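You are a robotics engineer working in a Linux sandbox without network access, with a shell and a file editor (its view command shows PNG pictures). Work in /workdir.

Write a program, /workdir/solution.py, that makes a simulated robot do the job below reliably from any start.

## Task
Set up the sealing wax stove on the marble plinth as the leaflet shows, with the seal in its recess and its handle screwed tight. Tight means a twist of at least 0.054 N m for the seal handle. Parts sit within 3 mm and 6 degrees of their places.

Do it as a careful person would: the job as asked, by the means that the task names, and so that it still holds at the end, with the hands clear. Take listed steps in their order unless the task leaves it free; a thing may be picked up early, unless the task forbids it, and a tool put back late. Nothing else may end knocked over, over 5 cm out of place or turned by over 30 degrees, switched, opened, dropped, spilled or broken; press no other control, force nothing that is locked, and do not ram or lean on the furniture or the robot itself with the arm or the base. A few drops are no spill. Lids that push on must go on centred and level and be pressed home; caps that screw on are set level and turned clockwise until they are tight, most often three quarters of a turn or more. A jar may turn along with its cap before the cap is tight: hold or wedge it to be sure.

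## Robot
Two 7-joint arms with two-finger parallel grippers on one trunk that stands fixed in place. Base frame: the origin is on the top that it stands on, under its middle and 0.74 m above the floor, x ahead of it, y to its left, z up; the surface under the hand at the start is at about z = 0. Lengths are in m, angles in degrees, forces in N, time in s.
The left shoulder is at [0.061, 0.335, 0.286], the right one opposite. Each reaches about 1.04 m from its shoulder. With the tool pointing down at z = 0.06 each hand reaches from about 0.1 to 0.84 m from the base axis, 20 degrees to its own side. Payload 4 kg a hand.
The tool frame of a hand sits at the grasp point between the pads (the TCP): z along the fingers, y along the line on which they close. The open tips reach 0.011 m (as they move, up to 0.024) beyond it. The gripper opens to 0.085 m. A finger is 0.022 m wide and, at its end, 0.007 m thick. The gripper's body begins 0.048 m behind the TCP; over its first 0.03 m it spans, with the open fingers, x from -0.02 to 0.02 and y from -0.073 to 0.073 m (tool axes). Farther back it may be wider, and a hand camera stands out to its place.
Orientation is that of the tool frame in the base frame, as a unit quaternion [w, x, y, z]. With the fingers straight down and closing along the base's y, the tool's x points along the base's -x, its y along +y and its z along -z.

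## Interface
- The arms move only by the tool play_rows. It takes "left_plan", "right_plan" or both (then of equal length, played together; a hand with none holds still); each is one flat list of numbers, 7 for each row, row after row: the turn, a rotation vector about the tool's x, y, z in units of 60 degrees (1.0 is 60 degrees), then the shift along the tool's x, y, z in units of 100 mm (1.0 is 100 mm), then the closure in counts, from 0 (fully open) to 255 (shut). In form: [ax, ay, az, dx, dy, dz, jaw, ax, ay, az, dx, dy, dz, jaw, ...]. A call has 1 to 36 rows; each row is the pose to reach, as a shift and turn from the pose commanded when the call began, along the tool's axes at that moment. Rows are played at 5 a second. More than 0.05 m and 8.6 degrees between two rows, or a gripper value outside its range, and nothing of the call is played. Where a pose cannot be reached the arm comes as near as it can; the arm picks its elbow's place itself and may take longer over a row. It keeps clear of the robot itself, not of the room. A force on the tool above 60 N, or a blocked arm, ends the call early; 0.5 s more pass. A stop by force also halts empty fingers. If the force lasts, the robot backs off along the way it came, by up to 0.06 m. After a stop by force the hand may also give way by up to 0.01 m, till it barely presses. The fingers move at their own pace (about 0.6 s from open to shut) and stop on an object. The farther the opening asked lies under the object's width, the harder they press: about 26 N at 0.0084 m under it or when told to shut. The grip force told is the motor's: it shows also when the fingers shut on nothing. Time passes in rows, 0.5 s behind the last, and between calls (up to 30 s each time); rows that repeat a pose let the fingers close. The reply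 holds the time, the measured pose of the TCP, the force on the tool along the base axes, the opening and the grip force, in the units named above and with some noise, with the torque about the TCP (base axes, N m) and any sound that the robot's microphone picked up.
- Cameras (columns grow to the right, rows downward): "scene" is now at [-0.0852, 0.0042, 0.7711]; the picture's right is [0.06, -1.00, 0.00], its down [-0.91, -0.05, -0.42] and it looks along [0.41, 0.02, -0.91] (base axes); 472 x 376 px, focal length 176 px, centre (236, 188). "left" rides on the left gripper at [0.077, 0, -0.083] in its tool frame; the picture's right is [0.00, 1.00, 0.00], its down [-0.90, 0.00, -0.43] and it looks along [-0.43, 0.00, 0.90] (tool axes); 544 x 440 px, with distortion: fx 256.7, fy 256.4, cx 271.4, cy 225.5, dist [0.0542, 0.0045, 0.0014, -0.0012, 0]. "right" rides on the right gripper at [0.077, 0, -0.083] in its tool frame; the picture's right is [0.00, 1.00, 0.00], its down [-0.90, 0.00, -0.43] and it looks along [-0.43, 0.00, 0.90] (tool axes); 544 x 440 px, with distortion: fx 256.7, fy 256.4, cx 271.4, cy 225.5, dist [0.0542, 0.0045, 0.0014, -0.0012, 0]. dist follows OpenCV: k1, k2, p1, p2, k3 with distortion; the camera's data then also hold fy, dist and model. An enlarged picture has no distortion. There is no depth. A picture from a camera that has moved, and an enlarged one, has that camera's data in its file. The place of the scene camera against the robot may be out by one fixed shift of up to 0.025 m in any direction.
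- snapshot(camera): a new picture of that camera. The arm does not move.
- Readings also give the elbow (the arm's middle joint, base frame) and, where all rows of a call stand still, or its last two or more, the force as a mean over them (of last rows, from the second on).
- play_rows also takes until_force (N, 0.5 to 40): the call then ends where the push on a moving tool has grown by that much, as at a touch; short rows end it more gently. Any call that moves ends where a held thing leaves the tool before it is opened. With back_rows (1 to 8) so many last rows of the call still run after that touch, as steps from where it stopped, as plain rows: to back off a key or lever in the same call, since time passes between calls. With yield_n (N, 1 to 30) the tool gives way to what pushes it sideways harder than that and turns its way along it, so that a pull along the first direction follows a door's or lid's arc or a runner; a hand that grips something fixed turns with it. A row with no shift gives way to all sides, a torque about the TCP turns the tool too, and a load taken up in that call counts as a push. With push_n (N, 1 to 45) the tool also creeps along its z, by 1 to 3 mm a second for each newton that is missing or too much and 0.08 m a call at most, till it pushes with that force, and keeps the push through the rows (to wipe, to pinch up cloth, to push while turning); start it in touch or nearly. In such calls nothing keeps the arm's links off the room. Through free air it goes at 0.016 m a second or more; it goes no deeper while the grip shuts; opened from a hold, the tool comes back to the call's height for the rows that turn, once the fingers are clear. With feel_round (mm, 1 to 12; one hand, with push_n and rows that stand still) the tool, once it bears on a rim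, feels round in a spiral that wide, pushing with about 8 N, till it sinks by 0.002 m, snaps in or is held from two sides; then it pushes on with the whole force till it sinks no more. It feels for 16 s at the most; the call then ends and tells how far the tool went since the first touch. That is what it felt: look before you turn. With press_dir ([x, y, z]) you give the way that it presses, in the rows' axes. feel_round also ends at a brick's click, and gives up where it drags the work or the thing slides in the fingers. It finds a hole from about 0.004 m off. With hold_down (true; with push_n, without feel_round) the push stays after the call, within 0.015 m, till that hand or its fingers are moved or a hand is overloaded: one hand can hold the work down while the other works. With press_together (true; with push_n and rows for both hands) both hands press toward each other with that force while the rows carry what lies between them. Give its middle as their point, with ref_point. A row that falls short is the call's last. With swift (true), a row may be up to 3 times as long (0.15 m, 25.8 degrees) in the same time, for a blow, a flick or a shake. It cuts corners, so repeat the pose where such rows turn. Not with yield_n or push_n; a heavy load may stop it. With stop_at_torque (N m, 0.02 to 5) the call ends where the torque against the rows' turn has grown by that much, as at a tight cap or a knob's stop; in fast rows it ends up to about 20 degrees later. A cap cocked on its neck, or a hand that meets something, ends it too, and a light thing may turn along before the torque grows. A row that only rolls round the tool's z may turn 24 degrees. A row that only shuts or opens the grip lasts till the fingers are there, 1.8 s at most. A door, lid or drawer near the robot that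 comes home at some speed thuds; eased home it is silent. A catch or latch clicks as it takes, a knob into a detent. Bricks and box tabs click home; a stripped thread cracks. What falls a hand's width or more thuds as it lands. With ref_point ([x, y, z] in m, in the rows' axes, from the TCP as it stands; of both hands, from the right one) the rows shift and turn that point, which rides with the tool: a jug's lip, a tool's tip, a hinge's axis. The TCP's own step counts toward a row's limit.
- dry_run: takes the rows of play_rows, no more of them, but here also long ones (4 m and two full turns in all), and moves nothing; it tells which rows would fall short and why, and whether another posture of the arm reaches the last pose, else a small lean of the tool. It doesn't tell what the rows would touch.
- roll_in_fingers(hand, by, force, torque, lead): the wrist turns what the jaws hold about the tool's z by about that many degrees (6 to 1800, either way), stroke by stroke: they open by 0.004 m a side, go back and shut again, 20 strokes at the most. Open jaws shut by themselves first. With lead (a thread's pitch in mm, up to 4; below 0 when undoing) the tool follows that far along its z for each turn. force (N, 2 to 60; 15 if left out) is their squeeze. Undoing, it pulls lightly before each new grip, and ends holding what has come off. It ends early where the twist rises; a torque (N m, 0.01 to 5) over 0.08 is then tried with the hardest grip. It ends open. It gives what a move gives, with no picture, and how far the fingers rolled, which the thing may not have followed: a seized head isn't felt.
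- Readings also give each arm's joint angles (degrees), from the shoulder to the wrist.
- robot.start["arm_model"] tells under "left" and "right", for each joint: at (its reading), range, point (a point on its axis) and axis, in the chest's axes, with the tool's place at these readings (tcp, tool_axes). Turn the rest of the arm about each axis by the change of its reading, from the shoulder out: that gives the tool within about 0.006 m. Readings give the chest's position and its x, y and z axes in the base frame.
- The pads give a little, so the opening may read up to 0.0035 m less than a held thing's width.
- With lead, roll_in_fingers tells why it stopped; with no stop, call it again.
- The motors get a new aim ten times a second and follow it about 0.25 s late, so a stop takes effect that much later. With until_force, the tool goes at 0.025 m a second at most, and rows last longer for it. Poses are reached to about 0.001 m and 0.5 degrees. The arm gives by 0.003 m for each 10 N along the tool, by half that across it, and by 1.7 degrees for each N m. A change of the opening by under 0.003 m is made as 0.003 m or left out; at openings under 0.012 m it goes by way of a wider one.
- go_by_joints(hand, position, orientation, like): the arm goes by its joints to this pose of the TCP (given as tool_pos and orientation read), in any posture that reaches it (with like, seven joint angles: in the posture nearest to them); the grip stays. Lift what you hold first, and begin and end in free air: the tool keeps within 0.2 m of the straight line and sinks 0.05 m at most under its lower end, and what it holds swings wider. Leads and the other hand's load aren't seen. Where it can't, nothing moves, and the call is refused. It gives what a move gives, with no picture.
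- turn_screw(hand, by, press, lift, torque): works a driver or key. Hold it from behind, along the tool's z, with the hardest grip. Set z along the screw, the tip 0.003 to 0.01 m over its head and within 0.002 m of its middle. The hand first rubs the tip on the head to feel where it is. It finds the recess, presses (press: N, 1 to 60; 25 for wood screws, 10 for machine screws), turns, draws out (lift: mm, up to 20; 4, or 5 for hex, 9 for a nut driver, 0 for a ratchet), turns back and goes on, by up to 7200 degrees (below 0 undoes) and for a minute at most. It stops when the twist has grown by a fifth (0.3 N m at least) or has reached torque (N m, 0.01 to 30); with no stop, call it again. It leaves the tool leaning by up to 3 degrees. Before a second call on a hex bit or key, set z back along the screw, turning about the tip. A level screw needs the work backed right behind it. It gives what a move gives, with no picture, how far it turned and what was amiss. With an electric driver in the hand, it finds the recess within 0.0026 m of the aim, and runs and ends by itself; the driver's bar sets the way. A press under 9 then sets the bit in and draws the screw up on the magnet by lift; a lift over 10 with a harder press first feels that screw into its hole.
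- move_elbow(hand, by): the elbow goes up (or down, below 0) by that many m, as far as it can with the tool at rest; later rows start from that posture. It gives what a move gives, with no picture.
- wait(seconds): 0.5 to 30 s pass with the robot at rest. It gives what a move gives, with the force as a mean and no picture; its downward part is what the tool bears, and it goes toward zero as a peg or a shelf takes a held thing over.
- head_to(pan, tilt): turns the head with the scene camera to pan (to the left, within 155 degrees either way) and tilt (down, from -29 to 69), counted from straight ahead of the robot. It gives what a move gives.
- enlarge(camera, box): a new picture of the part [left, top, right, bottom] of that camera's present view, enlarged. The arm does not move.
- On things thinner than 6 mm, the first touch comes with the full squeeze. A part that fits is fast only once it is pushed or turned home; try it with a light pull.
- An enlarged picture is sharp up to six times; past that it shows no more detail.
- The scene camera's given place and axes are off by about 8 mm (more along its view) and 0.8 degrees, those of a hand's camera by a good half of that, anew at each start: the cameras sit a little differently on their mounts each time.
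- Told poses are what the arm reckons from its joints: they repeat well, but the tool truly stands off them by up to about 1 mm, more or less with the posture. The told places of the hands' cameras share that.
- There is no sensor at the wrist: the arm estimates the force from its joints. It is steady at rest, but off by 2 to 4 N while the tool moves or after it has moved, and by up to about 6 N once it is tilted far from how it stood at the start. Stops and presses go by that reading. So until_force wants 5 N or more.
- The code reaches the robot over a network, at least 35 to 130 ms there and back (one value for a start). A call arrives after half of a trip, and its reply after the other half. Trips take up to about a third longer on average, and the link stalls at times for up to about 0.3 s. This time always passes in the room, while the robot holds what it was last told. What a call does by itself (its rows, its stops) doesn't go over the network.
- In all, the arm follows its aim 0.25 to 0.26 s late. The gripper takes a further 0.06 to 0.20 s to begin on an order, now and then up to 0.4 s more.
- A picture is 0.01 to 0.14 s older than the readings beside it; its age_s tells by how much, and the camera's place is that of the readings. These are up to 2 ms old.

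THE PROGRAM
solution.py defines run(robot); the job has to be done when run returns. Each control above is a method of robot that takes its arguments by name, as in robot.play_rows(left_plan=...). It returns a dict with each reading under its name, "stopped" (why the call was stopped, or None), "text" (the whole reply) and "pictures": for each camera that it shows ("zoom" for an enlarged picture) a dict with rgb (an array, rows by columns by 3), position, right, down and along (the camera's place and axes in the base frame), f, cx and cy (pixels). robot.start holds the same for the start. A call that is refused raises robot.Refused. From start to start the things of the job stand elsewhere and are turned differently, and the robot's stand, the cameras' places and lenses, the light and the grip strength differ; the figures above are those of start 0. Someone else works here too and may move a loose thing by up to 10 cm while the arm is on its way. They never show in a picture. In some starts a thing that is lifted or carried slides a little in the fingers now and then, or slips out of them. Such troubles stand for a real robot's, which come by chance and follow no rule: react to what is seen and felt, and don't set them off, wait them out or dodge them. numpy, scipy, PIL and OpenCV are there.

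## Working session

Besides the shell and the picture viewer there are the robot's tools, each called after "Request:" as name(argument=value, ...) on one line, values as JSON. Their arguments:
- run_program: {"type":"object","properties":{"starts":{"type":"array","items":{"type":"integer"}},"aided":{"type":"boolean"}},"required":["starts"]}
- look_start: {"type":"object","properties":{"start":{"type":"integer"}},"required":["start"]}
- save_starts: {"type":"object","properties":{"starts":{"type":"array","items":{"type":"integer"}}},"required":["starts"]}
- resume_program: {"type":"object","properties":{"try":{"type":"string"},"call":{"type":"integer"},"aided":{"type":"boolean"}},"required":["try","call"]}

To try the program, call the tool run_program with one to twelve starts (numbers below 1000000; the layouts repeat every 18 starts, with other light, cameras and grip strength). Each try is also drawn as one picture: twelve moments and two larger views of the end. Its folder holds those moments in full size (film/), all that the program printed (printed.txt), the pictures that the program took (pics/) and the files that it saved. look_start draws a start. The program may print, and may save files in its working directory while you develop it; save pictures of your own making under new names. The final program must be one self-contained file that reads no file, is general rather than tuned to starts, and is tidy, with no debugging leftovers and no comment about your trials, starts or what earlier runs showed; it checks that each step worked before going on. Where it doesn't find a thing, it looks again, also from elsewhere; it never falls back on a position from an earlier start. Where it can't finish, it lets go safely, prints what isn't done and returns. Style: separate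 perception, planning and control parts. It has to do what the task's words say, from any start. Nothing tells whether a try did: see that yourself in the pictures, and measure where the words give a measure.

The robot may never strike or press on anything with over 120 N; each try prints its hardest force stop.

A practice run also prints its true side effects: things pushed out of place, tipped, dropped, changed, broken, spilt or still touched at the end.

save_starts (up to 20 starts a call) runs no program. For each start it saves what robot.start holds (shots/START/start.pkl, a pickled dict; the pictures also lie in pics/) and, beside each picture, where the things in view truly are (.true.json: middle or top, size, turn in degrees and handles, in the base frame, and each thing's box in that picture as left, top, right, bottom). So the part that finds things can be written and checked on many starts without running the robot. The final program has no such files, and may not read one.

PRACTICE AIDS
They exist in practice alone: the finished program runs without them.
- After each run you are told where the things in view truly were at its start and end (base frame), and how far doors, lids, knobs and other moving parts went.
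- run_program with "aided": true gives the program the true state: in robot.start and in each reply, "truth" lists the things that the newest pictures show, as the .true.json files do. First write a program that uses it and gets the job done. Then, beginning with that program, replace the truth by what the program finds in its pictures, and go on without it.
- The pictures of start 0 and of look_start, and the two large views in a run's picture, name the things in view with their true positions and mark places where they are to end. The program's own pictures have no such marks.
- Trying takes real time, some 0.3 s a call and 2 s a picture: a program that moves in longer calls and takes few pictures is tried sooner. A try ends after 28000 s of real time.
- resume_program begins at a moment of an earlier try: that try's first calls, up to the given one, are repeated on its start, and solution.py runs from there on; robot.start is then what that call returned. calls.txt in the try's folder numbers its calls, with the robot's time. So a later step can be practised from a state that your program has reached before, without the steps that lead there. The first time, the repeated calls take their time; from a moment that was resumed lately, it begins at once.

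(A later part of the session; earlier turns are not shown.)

```bash
cd /workdir && ls -la . src dev runs | head -120 && cat src/10_geometry.py
```

```text
.:
total 44
drwxr-xr-x  8 agent agent 4096 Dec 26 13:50 .
drwxr-xr-x 22 root  root  4096 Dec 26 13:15 ..
drwxr-xr-x  2 agent agent 4096 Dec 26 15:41 dev
drwxr-xr-x  2 agent agent 4096 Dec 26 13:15 pics
drwxr-xr-x 32 agent agent 4096 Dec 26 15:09 runs
drwxr-xr-x 23 agent agent 4096 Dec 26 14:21 shots
-rw-r--r--  1 agent agent 8776 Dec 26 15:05 solution.py
drwxr-xr-x  2 agent agent 4096 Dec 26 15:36 src
drwxr-xr-x  3 agent agent 4096 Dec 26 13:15 start0

dev:
total 9404
drwxr-xr-x 2 agent agent    4096 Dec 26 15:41 .
drwxr-xr-x 8 agent agent    4096 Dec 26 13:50 ..
-rw-r--r-- 1 agent agent     969 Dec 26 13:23 a.py
-rw-r--r-- 1 agent agent    1252 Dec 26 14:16 c1.py
-rw-r--r-- 1 agent agent     184 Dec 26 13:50 cal11.npy
-rw-r--r-- 1 agent agent    1727 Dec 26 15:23 env.py
-rw-r--r-- 1 agent agent   10290 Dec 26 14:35 exp10.py
-rw-r--r-- 1 agent agent    8776 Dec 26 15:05 exp12.py
-rw-r--r-- 1 agent agent    9423 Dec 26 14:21 exp8.py
-rw-r--r-- 1 agent agent 2324047 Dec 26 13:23 g1.png
-rw-r--r-- 1 agent agent 2398220 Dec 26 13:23 g2.png
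-rw-r--r-- 1 agent agent    3777 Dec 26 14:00 kin0.py
-rw-r--r-- 1 agent agent    1542 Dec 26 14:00 lib0.py
-rw-r--r-- 1 agent agent    4141 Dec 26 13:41 m1.py
-rw-r--r-- 1 agent agent    3469 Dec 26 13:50 m2.py
-rw-r--r-- 1 agent agent    1559 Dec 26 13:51 m3.py
-rw-r--r-- 1 agent agent     596 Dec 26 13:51 m4.py
-rw-r--r-- 1 agent agent    2379 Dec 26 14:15 m5.py
-rw-r--r-- 1 agent agent    1966 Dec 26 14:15 m6.py
-rw-r--r-- 1 agent agent     178 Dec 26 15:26 par.sh
-rw-r--r-- 1 agent agent    3171 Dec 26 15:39 scene0.pkl
-rw-r--r-- 1 agent agent    3171 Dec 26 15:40 scene1.pkl
-rw-r--r-- 1 agent agent    3171 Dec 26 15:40 scene10.pkl
-rw-r--r-- 1 agent agent    3171 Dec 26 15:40 scene11.pkl
-rw-r--r-- 1 agent agent    3171 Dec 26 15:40 scene12.pkl
-rw-r--r-- 1 agent agent    3171 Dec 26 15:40 scene13.pkl
-rw-r--r-- 1 agent agent    3171 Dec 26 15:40 scene14.pkl
-rw-r--r-- 1 agent agent    3171 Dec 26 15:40 scene2.pkl
-rw-r--r-- 1 agent agent    3171 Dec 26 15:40 scene3.pkl
-rw-r--r-- 1 agent agent    3171 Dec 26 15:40 scene5.pkl
-rw-r--r-- 1 agent agent    3171 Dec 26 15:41 scene6.pkl
-rw-r--r-- 1 agent agent    3171 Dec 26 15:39 scene7.pkl
-rw-r--r-- 1 agent agent     397 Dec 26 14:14 show.py
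-rw-r--r-- 1 agent agent    1192 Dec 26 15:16 t1.py
-rw-r--r-- 1 agent agent    1404 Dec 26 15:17 t2.py
-rw-r--r-- 1 agent agent     314 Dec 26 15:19 t3.py
-rw-r--r-- 1 agent agent    1660 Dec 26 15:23 t4.py
-rw-r--r-- 1 agent agent    1260 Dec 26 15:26 t5.py
-rw-r--r-- 1 agent agent    1381 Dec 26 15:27 t6.py
-rw-r--r-- 1 agent agent     875 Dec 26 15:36 t7.py
-rw-r--r-- 1 agent agent    2268 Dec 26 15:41 t8.py
-rw-r--r-- 1 agent agent  501364 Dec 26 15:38 v.png
-rw-r--r-- 1 agent agent 1933079 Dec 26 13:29 v0.png
-rw-r--r-- 1 agent agent 1917859 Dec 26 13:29 v1.png
-rw-r--r-- 1 agent agent  354258 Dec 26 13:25 v2.png

runs:
total 128
drwxr-xr-x 32 agent agent 4096 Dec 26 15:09 .
drwxr-xr-x  8 agent agent 4096 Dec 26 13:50 ..
drwxr-xr-x  4 agent agent 4096 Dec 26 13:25 002_start0
drwxr-xr-x  4 agent agent 4096 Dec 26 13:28 003_start0
drwxr-xr-x  3 agent agent 4096 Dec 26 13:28 004_start11
drwxr-xr-x  4 agent agent 4096 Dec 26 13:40 005_start11
drwxr-xr-x  4 agent agent 4096 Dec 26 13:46 006_start12
drwxr-xr-x  4 agent agent 4096 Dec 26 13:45 006_start13
drwxr-xr-x  4 agent agent 4096 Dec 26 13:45 006_start15
drwxr-xr-x  4 agent agent 4096 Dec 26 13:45 006_start16
drwxr-xr-x  4 agent agent 4096 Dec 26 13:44 006_start17
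drwxr-xr-x  4 agent agent 4096 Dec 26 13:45 006_start2
drwxr-xr-x  4 agent agent 4096 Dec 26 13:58 007_start4
drwxr-xr-x  4 agent agent 4096 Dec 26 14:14 008_start1
drwxr-xr-x  4 agent agent 4096 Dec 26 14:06 008_start4
drwxr-xr-x  4 agent agent 4096 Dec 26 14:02 008_start9
drwxr-xr-x  4 agent agent 4096 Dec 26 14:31 010_start22
drwxr-xr-x  4 agent agent 4096 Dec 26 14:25 010_start40
drwxr-xr-x  4 agent agent 4096 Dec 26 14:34 010_start58
drwxr-xr-x  3 agent agent 4096 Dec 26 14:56 011_start58
drwxr-xr-x  4 agent agent 4096 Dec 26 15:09 012_start0
drwxr-xr-x  4 agent agent 4096 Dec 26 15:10 012_start1
drwxr-xr-x  4 agent agent 4096 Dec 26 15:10 012_start10
drwxr-xr-x  4 agent agent 4096 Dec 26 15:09 012_start11
drwxr-xr-x  4 agent agent 4096 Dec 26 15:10 012_start12
drwxr-xr-x  4 agent agent 4096 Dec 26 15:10 012_start13
drwxr-xr-x  4 agent agent 4096 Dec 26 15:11 012_start14
drwxr-xr-x  4 agent agent 4096 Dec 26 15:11 012_start2
drwxr-xr-x  4 agent agent 4096 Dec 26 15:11 012_start3
drwxr-xr-x  4 agent agent 4096 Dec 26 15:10 012_start5
drwxr-xr-x  4 agent agent 4096 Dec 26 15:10 012_start6
drwxr-xr-x  4 agent agent 4096 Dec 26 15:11 012_start7

src:
total 64
drwxr-xr-x 2 agent agent  4096 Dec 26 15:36 .
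drwxr-xr-x 8 agent agent  4096 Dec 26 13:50 ..
-rw-r--r-- 1 agent agent 15232 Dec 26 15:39 10_geometry.py
-rw-r--r-- 1 agent agent 14105 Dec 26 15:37 20_perception.py
-rw-r--r-- 1 agent agent  6959 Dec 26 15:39 25_scene.py
-rw-r--r-- 1 agent agent 14190 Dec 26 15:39 30_planning.py
"""Sets up the sealing wax stove as its leaflet shows.

The file has five parts: shapes, perception, planning, control and the job itself.
Lengths are in metres (shape tables in millimetres), angles in degrees, poses 4 x 4 matrices.
"""
from collections import namedtuple
from dataclasses import dataclass, field
from functools import cached_property, lru_cache
from itertools import islice, product

import cv2
import numpy as np
from scipy.spatial import ConvexHull
from scipy.spatial.transform import Rotation

MM = 1e-3
X, Y, Z = np.eye(3)


# ======================================================================================
# Shapes: poses, solids, and the things of the job
# ======================================================================================

def shift(offset):
    pose = np.eye(4)
    pose[:3, 3] = offset
    return pose


def at(x, y, z):
    return shift(np.array([x, y, z]) * MM)


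def turn(axis, degrees=1.0):
    """The pose that turns about axis by degrees times the length of axis."""
    pose = np.eye(4)
    pose[:3, :3] = cv2.Rodrigues(np.radians(np.asarray(axis, float) * degrees))[0]
    return pose


def turn_about(point, axis, degrees=1.0):
    return shift(point) @ turn(axis, degrees) @ shift(-np.asarray(point))


def inverse(pose):
    result = np.eye(4)
    result[:3, :3] = pose[:3, :3].T
    result[:3, 3] = -pose[:3, 3] @ pose[:3, :3]
    return result


def carry(pose, points):
    return points @ pose[:3, :3].T + pose[:3, 3]


def length(vectors):
    return np.sqrt(np.square(vectors).sum(-1))


def unit(vectors):
    return vectors / (length(vectors)[..., None] + 1e-12)


def angle_between(a, b):
    return np.degrees(np.arccos(np.clip((unit(a) * unit(b)).sum(-1), -1, 1)))


def rotation_vector(pose):
    return Rotation.from_matrix(pose[..., :3, :3]).as_rotvec(degrees=True)


def heading(vector):
    return np.degrees(np.arctan2(vector[..., 1], vector[..., 0]))


def wrap(degrees, period=360.0):
    return (degrees + period / 2) % period - period / 2


def aligning(a, b):
    """The axis and angle of the least turn that brings direction a onto direction b."""
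    axis = np.cross(a, b)
    if length(axis) < 1e-9:
        axis = np.cross(a, X if abs(a[0]) < 0.9 else Y)
    return unit(axis), angle_between(a, b)


def spread(low, high, spacing):
    """The middles of equal cells, about spacing long, between low and high."""
    count = max(1, round((high - low) / spacing))
    return low + (np.arange(count) + 0.5) * (high - low) / count


def span(low, high, spacing):
    """Equal steps, spacing long at most, from low to high."""
    return np.linspace(low, high, int(np.ceil((high - low) / spacing)) + 1)


class Solid:
    """A simple body within a shape. An edge point has a tangent and the normals of two faces."""

    def __init__(self, colour, frame):
        self.colour, self.frame, self.into = colour, frame, inverse(frame)

    def distance(self, points):
        return self.own_distance(carry(self.into, points))

    def edges(self, eye):
        points, *directions = self.own_edges(carry(self.into, eye))
        return [carry(self.frame, points)] + [d @ self.frame[:3, :3].T for d in directions]

    def surface(self, spacing):
        points = self.own_surface(spacing)
        return carry(self.frame, points)


def outside(a, b):
    """The distance from a corner's two faces, given the signed distance from each."""
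    return np.where((a > 0) & (b > 0), np.hypot(a, b), np.maximum(a, b))


class Round(Solid):
    """A body turned about its z, from (z, radius) pairs."""

    def __init__(self, colour, profile, frame=np.eye(4)):
        super().__init__(colour, frame)
        self.z, self.r = np.array(profile, float).T * MM

    def own_distance(self, p):
        radial = np.hypot(p[..., 0], p[..., 1]) - np.interp(p[..., 2], self.z, self.r)
        return outside(radial, np.maximum(self.z[0] - p[..., 2], p[..., 2] - self.z[-1]))

    def side(self, z, phi):
        """Points of the turned side, with the slope's direction and the normal at them."""
        k = np.clip(np.searchsorted(self.z, z) - 1, 0, len(self.z) - 2)
        slope = (np.diff(self.r) / np.diff(self.z))[k][:, None]
        out = np.stack([np.cos(phi), np.sin(phi), 0 * phi], 1)
        points = out * np.interp(z, self.z, self.r)[:, None] + np.outer(z, Z)
        return points, unit(out * slope + Z), unit(out - slope * Z)

    def ring(self, k):
        """The edge points round the profile's kth corner, and whether that is one of the two rims."""
        count = int(np.clip(self.r[k] / MM * 3, 10, 48))
        phi = spread(0, 2 * np.pi, 2 * np.pi / count)
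        (points, _, below), (_, _, above) = (self.side(np.full(count, self.z[k] + d), phi) for d in (-1e-7, 1e-7))
        rim = np.full(count, k in (0, len(self.z) - 1))
        if rim[0]:
            above = np.tile(Z if k else -Z, (count, 1))
        return points, unit(np.cross(Z, below)), below, above, rim

    @cached_property
    def rings(self):
        return [np.concatenate(column) for column in zip(*map(self.ring, range(len(self.z))))]

    def own_edges(self, eye):
        *rings, rim = self.rings
        facing = [((eye - rings[0]) * normals).sum(1) > 0 for normals in rings[2:]]
        rings = [column[rim | (facing[0] != facing[1])] for column in rings]
        z = spread(self.z[0], self.z[-1], 2 * MM)
        radius = np.interp(z, self.z, self.r)
        slope = (np.interp(z + 1e-6, self.z, self.r) - radius) / 1e-6
        cosine = (radius + slope * (eye[2] - z)) / (np.hypot(eye[0], eye[1]) + 1e-9)
        z, half = z[abs(cosine) < 0.9], np.arccos(cosine[abs(cosine) < 0.9])
        points, tangents, normals = self.side(np.r_[z, z], np.arctan2(eye[1], eye[0]) + np.r_[half, -half])
        lean = 0.01 * unit(eye - points)
        limbs = (points, tangents, normals + lean, normals - lean)
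        return [np.vstack(pair) for pair in zip(rings, limbs)]

    def own_surface(self, spacing):
        rings = [(z, np.interp(z, self.z, self.r)) for z in np.union1d(self.z, span(*self.z[[0, -1]], spacing))]
        rings += [(self.z[end], r) for end in (0, -1) for r in spread(0, self.r[end], spacing)]
        return np.array([(r * np.cos(phi), r * np.sin(phi), z) for z, r in rings
                         for phi in spread(0, 2 * np.pi, min(spacing / r, np.pi / 4))])


class Block(Solid):
    """A box about the origin of its frame, with the edges along its z rounded."""

    def __init__(self, colour, size, frame, rounding=0.0):
        super().__init__(colour, frame)
        self.half, self.rounding = np.array(size, float) * MM / 2, rounding * MM

    def own_distance(self, p):
        x, y = (abs(p[..., k]) - self.half[k] + self.rounding for k in (0, 1))
        return outside(outside(x, y) - self.rounding, abs(p[..., 2]) - self.half[2])

    @cached_property
    def creases(self):
        rows = []
        for along, a, b in ((X, Y, Z), (Y, X, Z), (Z, X, Y))[:2 if self.rounding else 3]:
            reach = self.half @ along - self.rounding
            for sa, sb, t in product((-1, 1), (-1, 1), spread(-reach, reach, max(2 * MM, reach / 12))):
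                rows.append(((sa * a + sb * b) * self.half + t * along, along, sa * a, sb * b))
        return list(np.array(rows).transpose(1, 0, 2))

    def own_edges(self, eye):
        return self.creases

    def own_surface(self, spacing):
        points = np.array(list(product(*(span(-half, half, spacing) for half in self.half))))
        points = points[(abs(points) > self.half - 1e-6).any(1)]
        core = np.clip(points[:, :2], self.rounding - self.half[:2], self.half[:2] - self.rounding)
        beyond = points[:, :2] - core
        points[:, :2] = core + unit(beyond) * np.minimum(length(beyond), self.rounding)[:, None]
        return points


@dataclass(eq=False)
class Shape:
    """Solids less holes.

    order: how often it repeats about its z (0: every turn looks alike).
    mark: the colour that gives it away in a picture, with that patch's middle and radius.
    rests: the (tilt about y, spin about z) pairs in which it may lie, upright first.
    """
    name: str
    solids: list
    holes: list = field(default_factory=list)
    order: int = 1
    mark: tuple = None
    rests: tuple = ((0, 0),)

    def distance(self, points):
        result = np.min([solid.distance(points) for solid in self.solids], 0)
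        for hole in self.holes:
            result = np.maximum(result, -hole.distance(points))
        return result

    @cached_property
    def skin(self):
        """Points all over the surface, closer together on the smaller solids."""
        sizes = [length(np.ptp(solid.surface(1.0), axis=0)) for solid in self.solids]
        return np.vstack([solid.surface(max(4 * MM, size / 12)) for solid, size in zip(self.solids, sizes)])

    @cached_property
    def middle(self):
        return (self.skin.min(0) + self.skin.max(0)) / 2

    @cached_property
    def radius(self):
        return length(self.skin - self.middle).max()

    def edges(self, eye):
        """The edge points that show from eye: points, tangents, outward, colours, on the outline."""
        columns = []
        for solid in self.solids + self.holes:
            points, tangents, first, second = solid.edges(eye)
            hollow = solid in self.holes
            first = -first if hollow else first
            facing = [np.einsum("ij,ij->i", normal, eye - points) > 0 for normal in (first, second)]
            shown = facing[1] & (second[:, 2] ** 2 > 0.9) if hollow else facing[0] | facing[1]
            outline = facing[0] != facing[1]
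            for other in self.solids:
                if not hollow and other is not solid and other.colour == solid.colour:
                    outline[outline] = ~meets(other, points[outline], points[outline] - eye)
            colours = np.full(len(points), solid.colour)
            columns.append([c[shown] for c in (points, tangents, first + second, colours, outline)])
        columns = [np.concatenate(column) for column in zip(*columns)]
        shown = ~meets(self, columns[0], eye - columns[0])
        return [column[shown] for column in columns]


def meets(body, points, directions):
    """Which of the rays from the points run into the body."""
    return body.distance(points[:, None] + unit(directions)[:, None] * RAY_STEPS[:, None]).min(1) < -0.1 * MM


RAY_STEPS = np.r_[0.5, 1, 2, 3.5, np.arange(5, 30, 3), np.arange(32, 115, 6)] * MM
BLUE, WHITE, DARK, BRASS, WOOD, TAN, PURPLE, MIRROR = range(8)

# The plinth's own frame: x runs from the ring to the recess, z = 0 is its underside.
RING_X, RECESS_X, PLINTH_TOP = -35, 52, 24
CORNERS = [(-21, -21), (-21, 21), (21, 21), (21, -21)]
BOARD_TOP = 11 * MM
FLOORS = np.array([0, 11, 23, 35]) * MM  # table, board, holders, plinth

BOARD = Shape("board", [Block(BLUE, (280, 800, 11), at(0, 0, 5.5))])
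HOLDER = Shape("pillar holder", [Block(TAN, (30, 30, 12), at(0, 0, 6), 3)], [Round(TAN, [(2, 3.4), (12, 3.4)])])
STAND = Shape("plate stand", [Block(TAN, (36, 36, 12), at(0, 0, 6), 3)])
REST = Shape("spoon rest", [Block(TAN, (60, 60, 12), at(0, 0, 6), 3)], [Round(TAN, [(0, 14.4), (12, 14.4)])])
PEG = Shape("peg", [Round(TAN, [(0, 3.5), (13, 3.5)])])
# What is built onto the board, in the board's own frame.
FITTINGS = [(HOLDER, at(x, y, 11)) for x, y in product((-80, -10), (240, 300))]
FITTINGS += [(STAND, at(20, 160, 11)), (REST, at(30, -260, 11)), (PEG, at(-76, -248, 11))]

PLINTH = Shape(
    "plinth",
    [Block(WHITE, (170, 100, 24), at(0, 0, 12), 8),
     Round(BRASS, [(24, 21.8), (29, 21.8)], at(RING_X, 0, 0)),
     Block(PURPLE, (24.9, 24.9, 0.1), at(RECESS_X, 0, 17.95))],
    [Round(BRASS, [(24, 19.6), (29, 19.6)], at(RING_X, 0, 0)),
     Block(WHITE, (24.9, 24.9, 6), at(RECESS_X, 0, 21))]
    + [Round(WHITE, [(14, 3.4), (24, 3.4)], at(RING_X + x, y, 0)) for x, y in CORNERS],
    mark=(WHITE, (0, 0, 24), 55))
TEA_LIGHT = Shape(
    "tea light",
    [Round(MIRROR, [(0, 19), (15.9, 18.99)]), Round(WHITE, [(15.9, 19), (16, 19)])],
    order=0, mark=(WHITE, (0, 0, 16), 19), rests=((0, 0), (90, 0)))
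PILLAR = Shape(
    "pillar",
    [Round(BRASS, [(0, 2), (1.5, 3), (9, 3)]), Round(BRASS, [(9, 6), (57, 6)]),
     Round(BRASS, [(57, 3), (64.5, 3), (66, 2)])],
    order=0, mark=(BRASS, (0, 0, 33), 9), rests=((0, 0), (90, 0)))
PLATE = Shape(
    "plate", [Block(DARK, (58, 58, 8), at(0, 0, 4), 4)],
    [Round(DARK, [(0, 14.4), (8, 14.4)])] + [Round(DARK, [(0, 3.74), (8, 3.74)], at(x, y, 0)) for x, y in CORNERS],
    order=4, mark=(DARK, (0, 0, 8), 30), rests=((0, 0), (15, 0)))
SPOON = Shape(
    "spoon",
    [Round(BRASS, [(-9.1, 7.9), (-5.2, 12.2), (0, 13.6)]), Round(BRASS, [(0, 18), (2.1, 18)]),
     Round(BRASS, [(0, 1.9), (22.8, 1.9)], at(-16, 0, 2.3) @ turn(Y, -74.7)),
     Round(WOOD, [(37.7, 4.5), (50, 6.2), (82.8, 6.2), (88, 4)], at(0, 0, 8.7) @ turn(Y, -90))],
    mark=(PURPLE, (0, 0, 5), 11), rests=((0, 0), (-9, 0), (-17, 0)))
HEAD = Shape(
    "seal head",
    [Block(BRASS, (24, 24, 14), at(0, 0, 7)), Round(BRASS, [(14, 8.3), (17, 8.3)]),
     Round(BRASS, [(17, 4.15), (25.8, 4.15), (27, 3)])],
    order=4, mark=(BRASS, (0, 0, 9), 13), rests=((0, 0), (20, 45), (35, 0), (65, 0), (90, 0), (125, 0)))
HANDLE = Shape(
    "seal handle",
    [Round(BRASS, [(0, 9.3), (13.9, 9.3)]),
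     Round(WOOD, [(13.9, 8.5), (24, 6.2), (32, 8.7), (40, 11.2), (48, 14.1), (56, 14.45), (62, 14.45),
                  (66, 14.1), (70, 11.2), (75, 3.9)])],
    order=0, mark=(WOOD, (0, 0, 52), 15), rests=((0, 0), (76, 0), (84, 0), (96, 0)))


def tip_reach(gap):
    """How far the finger tips stand beyond the tool's point; they swing forward as they close."""
    return (11 + np.sqrt(57 ** 2 - (gap / MM / 2 - 5) ** 2) - np.sqrt(57 ** 2 - 37.5 ** 2)) * MM


def pads(gap):
    half, tip = gap / MM / 2, tip_reach(gap) / MM
    return [Block(DARK, (22, 39, 7.5), at(0, side * (half + 3.75), tip - 19.5) @ turn(X, 90), 4) for side in (-1, 1)]


def fingers(gap):
    half, tip = gap / MM / 2, tip_reach(gap) / MM
    links = [(Block(DARK, (18, 9, 34), at(0, side * (half + 10), tip - 24)),
              Block(DARK, (36, 38, 20), at(0, side * (half + 14), tip - 51))) for side in (-1, 1)]
    return pads(gap) + [link for pair in links for link in pair]


PALM = [Block(DARK, (38, 146, 58), at(0, 0, -77)), Round(DARK, [(-190, 42), (-106, 38)]),
        Round(DARK, [(-330, 48), (-190, 46)]), Block(DARK, (26, 34, 38), at(-44, 0, -104)),
        Block(DARK, (66, 40, 44), at(68, 0, -104)), Block(DARK, (50, 90, 32), at(56, 0, -158))]


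@lru_cache(maxsize=None)
def hand(gap_mm):
    """The hand with its camera and wrist in the tool frame, for an opening in whole millimetres."""
    return Shape("hand", fingers(gap_mm * MM) + PALM)


@dataclass(eq=False)
class Thing:
    """A shape at a pose. views are the pictures in which it has been seen there."""
    shape: Shape
    pose: np.ndarray
    views: list = field(default_factory=list)

    @property
    def middle(self):
        return carry(self.pose, self.shape.middle)

    @property
    def bottom(self):
        return carry(self.pose, self.shape.skin)[:, 2].min()

    def distance(self, points):
        return self.shape.distance(carry(inverse(self.pose), points))
```

```bash
cd /workdir && cat src/20_perception.py
```

```text
# ======================================================================================
# Perception: fitting the shapes to the edges in the hand cameras' pictures
# ======================================================================================

# Tones are (brightness, red over blue, green over both) as logarithms, counted from the board's blue.
TONES = {
    BLUE: ((-2.0, -0.5, -0.12), (0.9, 0.28, 0.12)),
    WHITE: ((0.2, 0.33, -0.10), (3.0, 0.92, 0.10)),
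    DARK: ((-3.0, 0.25, -0.12), (0.3, 0.85, 0.10)),
    BRASS: ((-2.0, 0.10, 0.11), (3.0, 4.00, 2.00)),
    WOOD: ((-2.0, 0.85, -0.16), (0.7, 1.90, 0.04)),
    TAN: ((0.0, 0.90, 0.02), (3.0, 1.70, 0.17)),
    PURPLE: ((-2.0, -0.2, -2.00), (1.0, 0.90, -0.20)),
    MIRROR: ((-9.0, -9.0, -9.00), (9.0, 9.00, 9.00)),
}
TONE_SOFTNESS = np.array([0.4, 0.16, 0.06], np.float32)
CAMERA_MOUNT = at(77, 0, -83) @ turn(Y, -25.4) @ turn(Z, 90)
PICTURE_SIZE, PICTURE_MIDDLE = np.array([544, 440]), np.array([271.4, 225.5])
PICTURE_FOCAL, PICTURE_BULGE = 256.5, 0.0542

Edges = namedtuple("Edges", "points pixels normals colours outline weights")


def tones(rgb):
    red, green, blue = cv2.split(np.log(rgb + np.float32(4)))
    return cv2.merge([green, red - blue, green - (red + blue) / 2])


def board_blue(rgb):
    """The tone of the board in a picture of which it fills a good part."""
    all_tones = tones(cv2.blur(rgb.astype(np.float32), (3, 3))).reshape(-1, 3)
    return np.median(all_tones[all_tones[:, 1] < np.percentile(all_tones[:, 1], 8) + 0.15], 0)


def sample(image, pixels):
    flat = pixels.astype(np.float32).reshape(len(pixels), -1, 2)
    values = cv2.remap(image, flat, None, cv2.INTER_LINEAR, borderMode=cv2.BORDER_REPLICATE)
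    return values.reshape(pixels.shape[:-1] + image.shape[2:])


def contrast(a, b):
    """How plainly two colours differ, from 0 to 1."""
    difference = length(a - b) / (length(a + b) / 2 + 30)
    return difference ** 2 / (difference ** 2 + 0.1 ** 2)


@dataclass
class Camera:
    """What is learnt about a hand's camera: its pose on the tool and the board's tone in it."""
    mount: np.ndarray
    blue: np.ndarray = None

    def box(self, tool, point, radius):
        """The part of the picture that shows a ball about point, or None if that is out of view."""
        x, y, depth = carry(inverse(tool @ self.mount), point)
        if depth < 0.03:
            return None
        slant = np.array([x, y]) / depth
        middle = PICTURE_MIDDLE + PICTURE_FOCAL * slant * (1 + PICTURE_BULGE * slant @ slant)
        size = PICTURE_FOCAL * radius / depth
        if (middle < size / 2).any() or (middle > PICTURE_SIZE - size / 2).any():
            return None
        half = np.clip(size * (1 + slant @ slant / 2), 37, 180) * np.array([1.23, 1])
        middle = np.clip(middle, half + 1, PICTURE_SIZE - half - 1)
        return [*(middle - half), *(middle + half)]


class View:
    """An enlarged picture, with the pose of the camera that took it."""

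    def __init__(self, picture, camera, tool, gap=None):
        self.pose = tool @ camera.mount
        self.eye, self.into = self.pose[:3, 3], inverse(self.pose)
        self.focal, self.centre = float(picture["f"]), np.array([picture["cx"], picture["cy"]], float)
        self.rgb = cv2.GaussianBlur(picture["rgb"].astype(np.float32), (0, 0), 0.8)
        self.size, self.blue, self.maps = np.array(self.rgb.shape[1::-1]), camera.blue, {}
        self.open = np.ones(self.rgb.shape[:2], np.uint8)
        for solid in fingers(gap) + PALM[:1] if gap is not None else []:
            corners = self.project(carry(tool, solid.surface(1.0)))
            cv2.fillConvexPoly(self.open, cv2.convexHull(corners.astype(np.int32)), 0)
        self.open = cv2.erode(self.open, np.ones((7, 7), np.uint8))

    def project(self, points):
        local = carry(self.into, points)
        return self.focal * local[..., :2] / np.maximum(local[..., 2:], 0.01) + self.centre

    def onto_level(self, pixels, height):
        """Where the rays of the pixels meet a level."""
        slant = (np.asarray(pixels) - self.centre) / self.focal
        rays = slant @ self.pose[:3, :2].T + self.pose[:3, 2]
        return self.eye + rays * (height - self.eye[2]) / np.minimum(rays[..., 2:], -0.05)

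    def scale(self, point):
        """Pixels a metre at this point."""
        return self.focal / max(carry(self.into, point)[2], 0.01)

    def shows(self, pixels):
        column, row = np.clip(pixels, 0, self.size - 1).astype(int).T
        return ((pixels > 2) & (pixels < self.size - 3)).all(1) & (self.open[row, column] > 0)

    def likeness(self, colour):
        """How much each pixel looks like the colour, from 0 to 1."""
        if colour not in self.maps:
            low, high = np.array(TONES[colour], np.float32)
            tone = tones(self.rgb) - self.blue
            inside = np.minimum(tone - low, high - tone) / TONE_SOFTNESS
            self.maps[colour] = np.clip(inside.min(2) + 0.5, 0, 1).astype(np.float32)
        return self.maps[colour]

    def own_colour(self, colours, pixels):
        result = np.zeros(pixels.shape[:-1], np.float32)
        for colour in set(colours):
            result[colours == colour] = sample(self.likeness(colour), pixels[colours == colour])
        return result

    def edges(self, shape, pose, others=()):
        """The shape's edge points that should show in this picture."""
        points, tangents, outward, colours, outline = shape.edges(carry(inverse(pose), self.eye))
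        points, tangents, outward = carry(pose, points), tangents @ pose[:3, :3].T, outward @ pose[:3, :3].T
        pixels = self.project(points)
        along, out = (self.project(points + MM * d) - pixels for d in (tangents, outward))
        normals = unit(along[:, ::-1] * [1, -1])
        normals *= np.where((normals * out).sum(1) < 0, -1, 1)[:, None]
        middle, shown = carry(pose, shape.middle), self.shows(pixels)
        for other in others:
            if length(other.middle - middle) < other.shape.radius + shape.radius + 0.06:
                shown[shown] = ~meets(other, points[shown], self.eye - points[shown])
        foreshortening = np.minimum(length(along) / (self.scale(middle) * MM), 1)
        weights = foreshortening * np.where(outline, 1, 0.4) * np.where(colours == MIRROR, 0.3, 1)
        return Edges(*(c[shown] for c in (points, pixels, normals, colours, outline, weights)))

    def evidence(self, edges, pixels, side):
        """How well each edge point is borne out at the pixels, looking side pixels to either side."""
        step = side * edges.normals[:, None]
        inner, outer = pixels - step, pixels + step
        own, other = self.own_colour(edges.colours, inner), self.own_colour(edges.colours, outer)
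        colour = own * (1 - 0.5 * other * edges.outline[:, None])
        return contrast(sample(self.rgb, inner), sample(self.rgb, outer)) * (0.1 + 0.9 * colour)

    def slide(self, shape, pose, reach, others=()):
        """The best score of the shape when moved across the picture by up to reach, and that move."""
        edges, scale = self.edges(shape, pose, others), self.scale(carry(pose, shape.middle))
        if len(edges.points) < 12:
            return 0.0, np.zeros(3)
        edges = Edges(*(column[::1 + len(edges.points) // 130] for column in edges))
        side = max(1.5, min(0.06 * shape.radius, reach / 2) * scale)
        steps = side * np.arange(-(count := int(reach * scale / side + 0.5)), count + 1)
        moves = np.stack(np.meshgrid(steps, steps), -1).reshape(-1, 2)
        scores = edges.weights @ self.evidence(edges, edges.pixels[:, None] + moves, side)
        scores *= (1 - 0.05 * (length(moves) / (reach * scale)) ** 2) / (edges.weights.sum() + 3)
        return scores.max(), self.pose[:3, :2] @ moves[scores.argmax()] / scale

    def nearest_edges(self, edges, reach):
        """For each edge point: how many pixels outward the picture's edge lies, and how plain it is."""
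        count, side = int(reach / 0.6) + 2, 1.2
        offsets = 0.6 * np.arange(-count, count + 1)
        pixels = edges.pixels[:, None] + offsets[:, None] * edges.normals[:, None]
        across, along = side * edges.normals[:, None], 1.5 * edges.normals[:, None, ::-1] * [1, -1]
        inner, outer = (sum(sample(self.rgb, pixels + sign * across + k * along) for k in (-1, 0, 1)) / 3
                        for sign in (-1, 1))
        slope = length(inner - outer)
        peak = (slope[:, 1:-1] >= slope[:, :-2]) & (slope[:, 1:-1] > slope[:, 2:])
        plain = np.sqrt(contrast(inner, outer) * self.evidence(edges, pixels, 3.0))[:, 1:-1] * peak
        best = (plain * np.exp(-(offsets[1:-1] / reach) ** 2)).argmax(1)
        rows = np.arange(len(best))
        before, top, after = (slope[rows, best + k] for k in range(3))
        fine = np.clip((before - after) / (2 * (before - 2 * top + after) - 1e-6), -0.5, 0.5)
        return offsets[best + 1] + 0.6 * fine, plain[rows, best]

    def support(self, shape, pose, others=()):
        """The share of the shape's edges that the picture shows where they should be."""
        edges = self.edges(shape, pose, others)
        if len(edges.points) < 12:
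            return None
        near = max(1.0, 0.45 * MM * self.scale(carry(pose, shape.middle)))
        offsets, plain = self.nearest_edges(edges, 2 * near)
        return edges.weights @ (plain * np.exp(-(offsets / near) ** 2 / 2)) / (edges.weights.sum() + 3)

    @cached_property
    def ridges(self):
        """The pixels on the picture's edges, and how plain each is."""
        grey = np.log(cv2.GaussianBlur(self.rgb, (0, 0), 0.8).mean(2) + 25)
        slopes = [cv2.Sobel(grey, cv2.CV_32F, *order, scale=1 / 8) for order in ((1, 0), (0, 1))]
        steepness = np.hypot(*slopes)
        faintest = 1e4 * max(0.008, 2.5 * np.median(steepness))
        lines = cv2.Canny(*(np.int16(1e4 * slope) for slope in slopes), faintest, 1.7 * faintest, L2gradient=True)
        rows, columns = np.nonzero(lines * self.open)
        return np.c_[columns, rows], np.tanh(steepness[rows, columns] / 0.025)

    def explained(self, shape, pose, others=()):
        """The share of the picture's edges of the shape's colour near it that the shape accounts for."""
        edges, middle = self.edges(shape, pose, others), carry(pose, shape.middle)
        pixels, plain = self.ridges
        coloured = cv2.dilate(self.likeness(shape.solids[0].colour), np.ones((5, 5)))[pixels[:, 1], pixels[:, 0]]
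        near = (length(pixels - self.project(middle)) < 1.5 * shape.radius * self.scale(middle)) & (coloured > 0.5)
        offsets = (pixels[near, None] - edges.pixels) / (MM * self.scale(middle))
        across = (offsets * edges.normals).sum(2)
        match = np.exp(-(across / 0.8) ** 2 - (length(offsets) / 2.5) ** 4).max(1, initial=0)
        return plain[near] @ match / (plain[near].sum() + 1)


Fit = namedtuple("Fit", "pose support")


def fit(shape, guess, views, slack, reach=0.0, others=(), axes=np.eye(3)):
    """The pose near guess at which the shape's edges lie on those in the views.

    slack says how far the pose is likely to lie from guess: along the three axes (mm) and about
    them (degrees). All views but the last may be off by a shift of their own, as the arm is.
    """
    pose, start = guess, carry(guess, shape.middle)
    shifts = np.array([view.slide(shape, guess, reach, others)[1] if reach else np.zeros(3) for view in views])
    pose, shifts = shift(shifts[-1]) @ pose, shifts - shifts[-1]
    stiffness = np.kron(np.eye(2), axes.T) / (np.asarray(slack) * np.repeat([MM, np.pi / 180], 3))[:, None]
    count = 3 + 3 * len(views)
    for width in np.array([2.2, 1.6, 1.1, 0.8, 0.6, 0.5]) * MM * (1 + shape.radius / 0.05):
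        middle, sights = carry(pose, shape.middle), []
        for k, view in enumerate(views):
            edges = view.edges(shape, shift(shifts[k]) @ pose, others)
            if len(edges.points) >= 12:
                pixels = max(2.0, width * view.scale(middle))
                offsets, plain = view.nearest_edges(edges, pixels)
                gradient = np.stack([((view.project(edges.points + 1e-5 * axis) - edges.pixels) * edges.normals).sum(1)
                                     for axis in (X, Y, Z)], 1) / 1e-5
                rows = np.zeros((len(offsets), count + 3))
                rows[:, :6] = np.hstack([gradient, np.cross(edges.points - middle - shifts[k], gradient)])
                rows[:, 6 + 3 * k:9 + 3 * k] = gradient
                weights = edges.weights * plain * 60 / (edges.weights.sum() + 30)
                sights.append((rows[:, :count], offsets, weights, pixels / 3))
        prior = np.eye(count) / (1.5 * MM)
        prior[:6, :6] = stiffness
        strayed = np.r_[middle - start, np.radians(rotation_vector(pose @ inverse(guess))), shifts[:-1].ravel()]
        step = np.zeros(count)
        for softness in (2, 1.4, 1, 1):
            normal, pull = prior.T @ prior, -prior.T @ prior @ strayed
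            for rows, offsets, weights, noise in sights:
                weighted = rows.T * weights / (1 + ((offsets - rows @ step) / (softness * noise)) ** 2) ** 2
                normal, pull = normal + weighted @ rows, pull + weighted @ offsets
            step = np.linalg.solve(normal, pull)
        pose = shift(step[:3]) @ turn_about(middle, np.degrees(step[3:6])) @ pose
        shifts[:-1] += step[6:].reshape(-1, 3)
    supports = [view.support(shape, shift(offset) @ pose, others) for view, offset in zip(views, shifts)]
    return Fit(pose, [support or 0.0 for support in supports])


def calibrate(picture, camera, gap):
    """The camera's true pose on the tool, from where the open finger pads show in its picture."""
    view = View(picture, camera, np.eye(4))
    shape = Shape("pads", pads(gap))
    guesses = [shift(depth * MM * view.pose[:3, 2]) for depth in range(-12, 13, 3)]
    guess = max(guesses, key=lambda pose: view.slide(shape, pose, 10 * MM)[0])
    found = fit(shape, guess, [view], (10, 10, 10, 0.5, 0.5, 0.5), 10 * MM)
    return inverse(found.pose) @ camera.mount, found.support[0]
```

```bash
cd /workdir && cat src/25_scene.py
```

```text
class Scene:
    """What is known to be on the table, and how to find a thing among the rest."""

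    def __init__(self):
        self.board, self.things = None, []

    def find_board(self, views):
        """Places the board and its fittings; tells whether the views bear them out."""
        points = []
        for view in views:
            blue = ((view.likeness(BLUE) > 0.5) * view.open).astype(np.uint8)
            rows, columns = np.nonzero(cv2.morphologyEx(blue, cv2.MORPH_OPEN, np.ones((15, 15))))
            points.append(view.onto_level(np.c_[columns, rows], BOARD_TOP))
        middle, size, angle = cv2.minAreaRect(np.vstack(points)[:, :2].astype(np.float32))
        guess = shift([*middle, 0]) @ turn(Z, wrap(angle + 90 * (size[0] > size[1]), 180))
        pose = fit(BOARD, guess, views, (30, 30, 0.5, 0.1, 0.1, 3)).pose

        def score(board):
            return np.mean([max(view.slide(shape, board @ place, 8 * MM)[0] for view in views)
                            for shape, place in FITTINGS])

        self.board = Thing(BOARD, max((pose, pose @ turn(Z, 180)), key=score))
        self.things = [Thing(shape, self.board.pose @ place) for shape, place in FITTINGS]
        return score(self.board.pose)

    def others(self, *left_out):
        return [thing for thing in self.things if thing not in left_out]

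    def on_board(self, points, margin=0.0):
        local = carry(inverse(self.board.pose), points)
        return (abs(local[..., :2]) < BOARD.solids[0].half[:2] - margin).all(-1)

    def in_work_area(self, points):
        x, y, _ = np.moveaxis(points - self.board.pose[:3, 3], -1, 0)
        return (x > -0.32) & (x < 0.20) & (abs(y) < 0.50)

    def floors(self, points):
        """The height of the table, or of the board or a flat top on it, under each point."""
        heights = BOARD_TOP * self.on_board(points)
        for thing in self.things:
            if thing.shape in (PLINTH, STAND, REST):
                top = BOARD_TOP + 2 * thing.shape.solids[0].half[2]
                inside = thing.shape.solids[0].distance(carry(inverse(thing.pose), points * [1, 1, 0] + 20 * MM * Z)) < 0
                heights = np.where(inside, top, heights)
        return heights

    def patches(self, shape, view, others, count):
        """The pixels that look most like the shape's mark, and belong to none of the others."""
        colour, _, radius = shape.mark
        grid = np.stack(np.meshgrid(*map(np.arange, view.size)), -1)
        places = view.onto_level(grid, BOARD_TOP)
        free = view.open * (self.on_board(places, 3 * MM) if colour in (WHITE, DARK) else self.in_work_area(places))
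        for other in others:
            for solid in other.shape.solids:
                if solid.colour == colour or (solid.colour, colour) == (TAN, BRASS):
                    corners = view.project(carry(other.pose, solid.surface(0.01)))
                    cv2.fillConvexPoly(free, cv2.convexHull(corners.astype(np.int32)), 0)
        size = radius * MM * view.scale(places[tuple(view.size[::-1] // 2)])
        likeness = cv2.morphologyEx(view.likeness(colour), cv2.MORPH_CLOSE, np.ones((int(0.8 * size) | 1,) * 2)) * free
        response = cv2.GaussianBlur(likeness, (0, 0), 0.6 * size) - cv2.GaussianBlur(likeness, (0, 0), 1.3 * size)
        peaks = (response >= cv2.dilate(response, np.ones((int(size) | 1,) * 2))) & (response > 0.06)
        return grid[peaks][np.argsort(-response[peaks])[:count]]

    def guesses(self, shape, view, pixel, step):
        """The poses in which the shape may lie with its mark at this pixel."""
        mark = np.array(shape.mark[1]) * MM
        floor = self.floors(view.onto_level(pixel, 2 * BOARD_TOP)) if shape is not PLINTH else BOARD_TOP
        for tilt, spin in shape.rests:
            rest = turn(Y, tilt) @ turn(Z, spin)
            height = floor + carry(rest, mark)[2] - carry(rest, shape.skin)[:, 2].min()
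            period = 360 if tilt else 360 / shape.order if shape.order else step
            for yaw in spread(0, period, step):
                yield shift(view.onto_level(pixel, height)) @ turn(Z, yaw) @ rest @ shift(-mark)

    def spot(self, shape, views, others, count=4):
        """Rough poses at which the shape may be, the likeliest first."""
        found = []
        for view in views:
            for pixel in self.patches(shape, view, others, count):
                guesses = list(self.guesses(shape, view, pixel, 24))
                slides = [view.slide(shape, guess, 0.35 * shape.radius) for guess in guesses]
                best = np.argmax([score for score, _ in slides])
                found.append((slides[best][0], shift(slides[best][1]) @ guesses[best]))
        distinct = []
        for score, pose in sorted(found, key=lambda entry: -entry[0]):
            middle = carry(pose, shape.middle)
            if all(length(middle - carry(other, shape.middle)) > shape.radius for _, other in distinct):
                distinct.append((score, pose))
        return distinct

    def recognise(self, shape, rough, views, others):
        """How the shape lies near a rough pose, whichever way round, by enlarged views of that place."""
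        pixel = views[-1].project(carry(rough, np.array(shape.mark[1]) * MM))
        guesses = list(self.guesses(shape, views[-1], pixel, 6 if shape is PLINTH else 12))
        reach = 6 * MM + 0.2 * shape.radius
        scores = [sum(view.slide(shape, guess, reach)[0] for view in views) for guess in guesses]
        ranked = [guesses[k] for k in np.argsort(scores)[::-1]]
        tilts = [round(guess[2, 2], 2) for guess in ranked]
        best = [guess for k, guess in enumerate(ranked) if tilts[:k].count(tilts[k]) < 2]

        def merit(found):
            return np.mean([support * view.explained(shape, found.pose, others)
                            for view, support in zip(views, found.support)])

        self.debug = [(merit(f), f) for f in (self.settle(shape, guess, views, reach, others) for guess in [rough] + best)]
        return max(self.debug, key=lambda e: e[0])[1]

    def settle(self, shape, guess, views, reach, others):
        """Fits a thing at rest: freely at first, then on its floor, and level where it nearly is."""
        if shape is PLINTH:
            return fit(shape, guess, views, (20, 20, 1, 0.2, 0.2, 15), reach, others)
        thing = Thing(shape, fit(shape, guess, views, (20, 20, 2, 8, 8, 15), reach, others).pose)
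        axis, lean = aligning(thing.pose[:3, 2], Z)
        level = lean < 6 and shape is not SPOON
        if level:
            thing.pose = turn_about(thing.middle, axis, lean) @ thing.pose
        drop = min(np.unique(self.floors(carry(thing.pose, shape.skin))) - thing.bottom, key=abs)
        ray = thing.middle - views[-1].eye
        thing.pose = shift(ray * drop / min(ray[2], -0.5 * length(ray))) @ thing.pose
        return fit(shape, thing.pose, views, (20, 20, 0.4, *[0.2 if level else 3] * 2, 10), 3 * MM, others)
```

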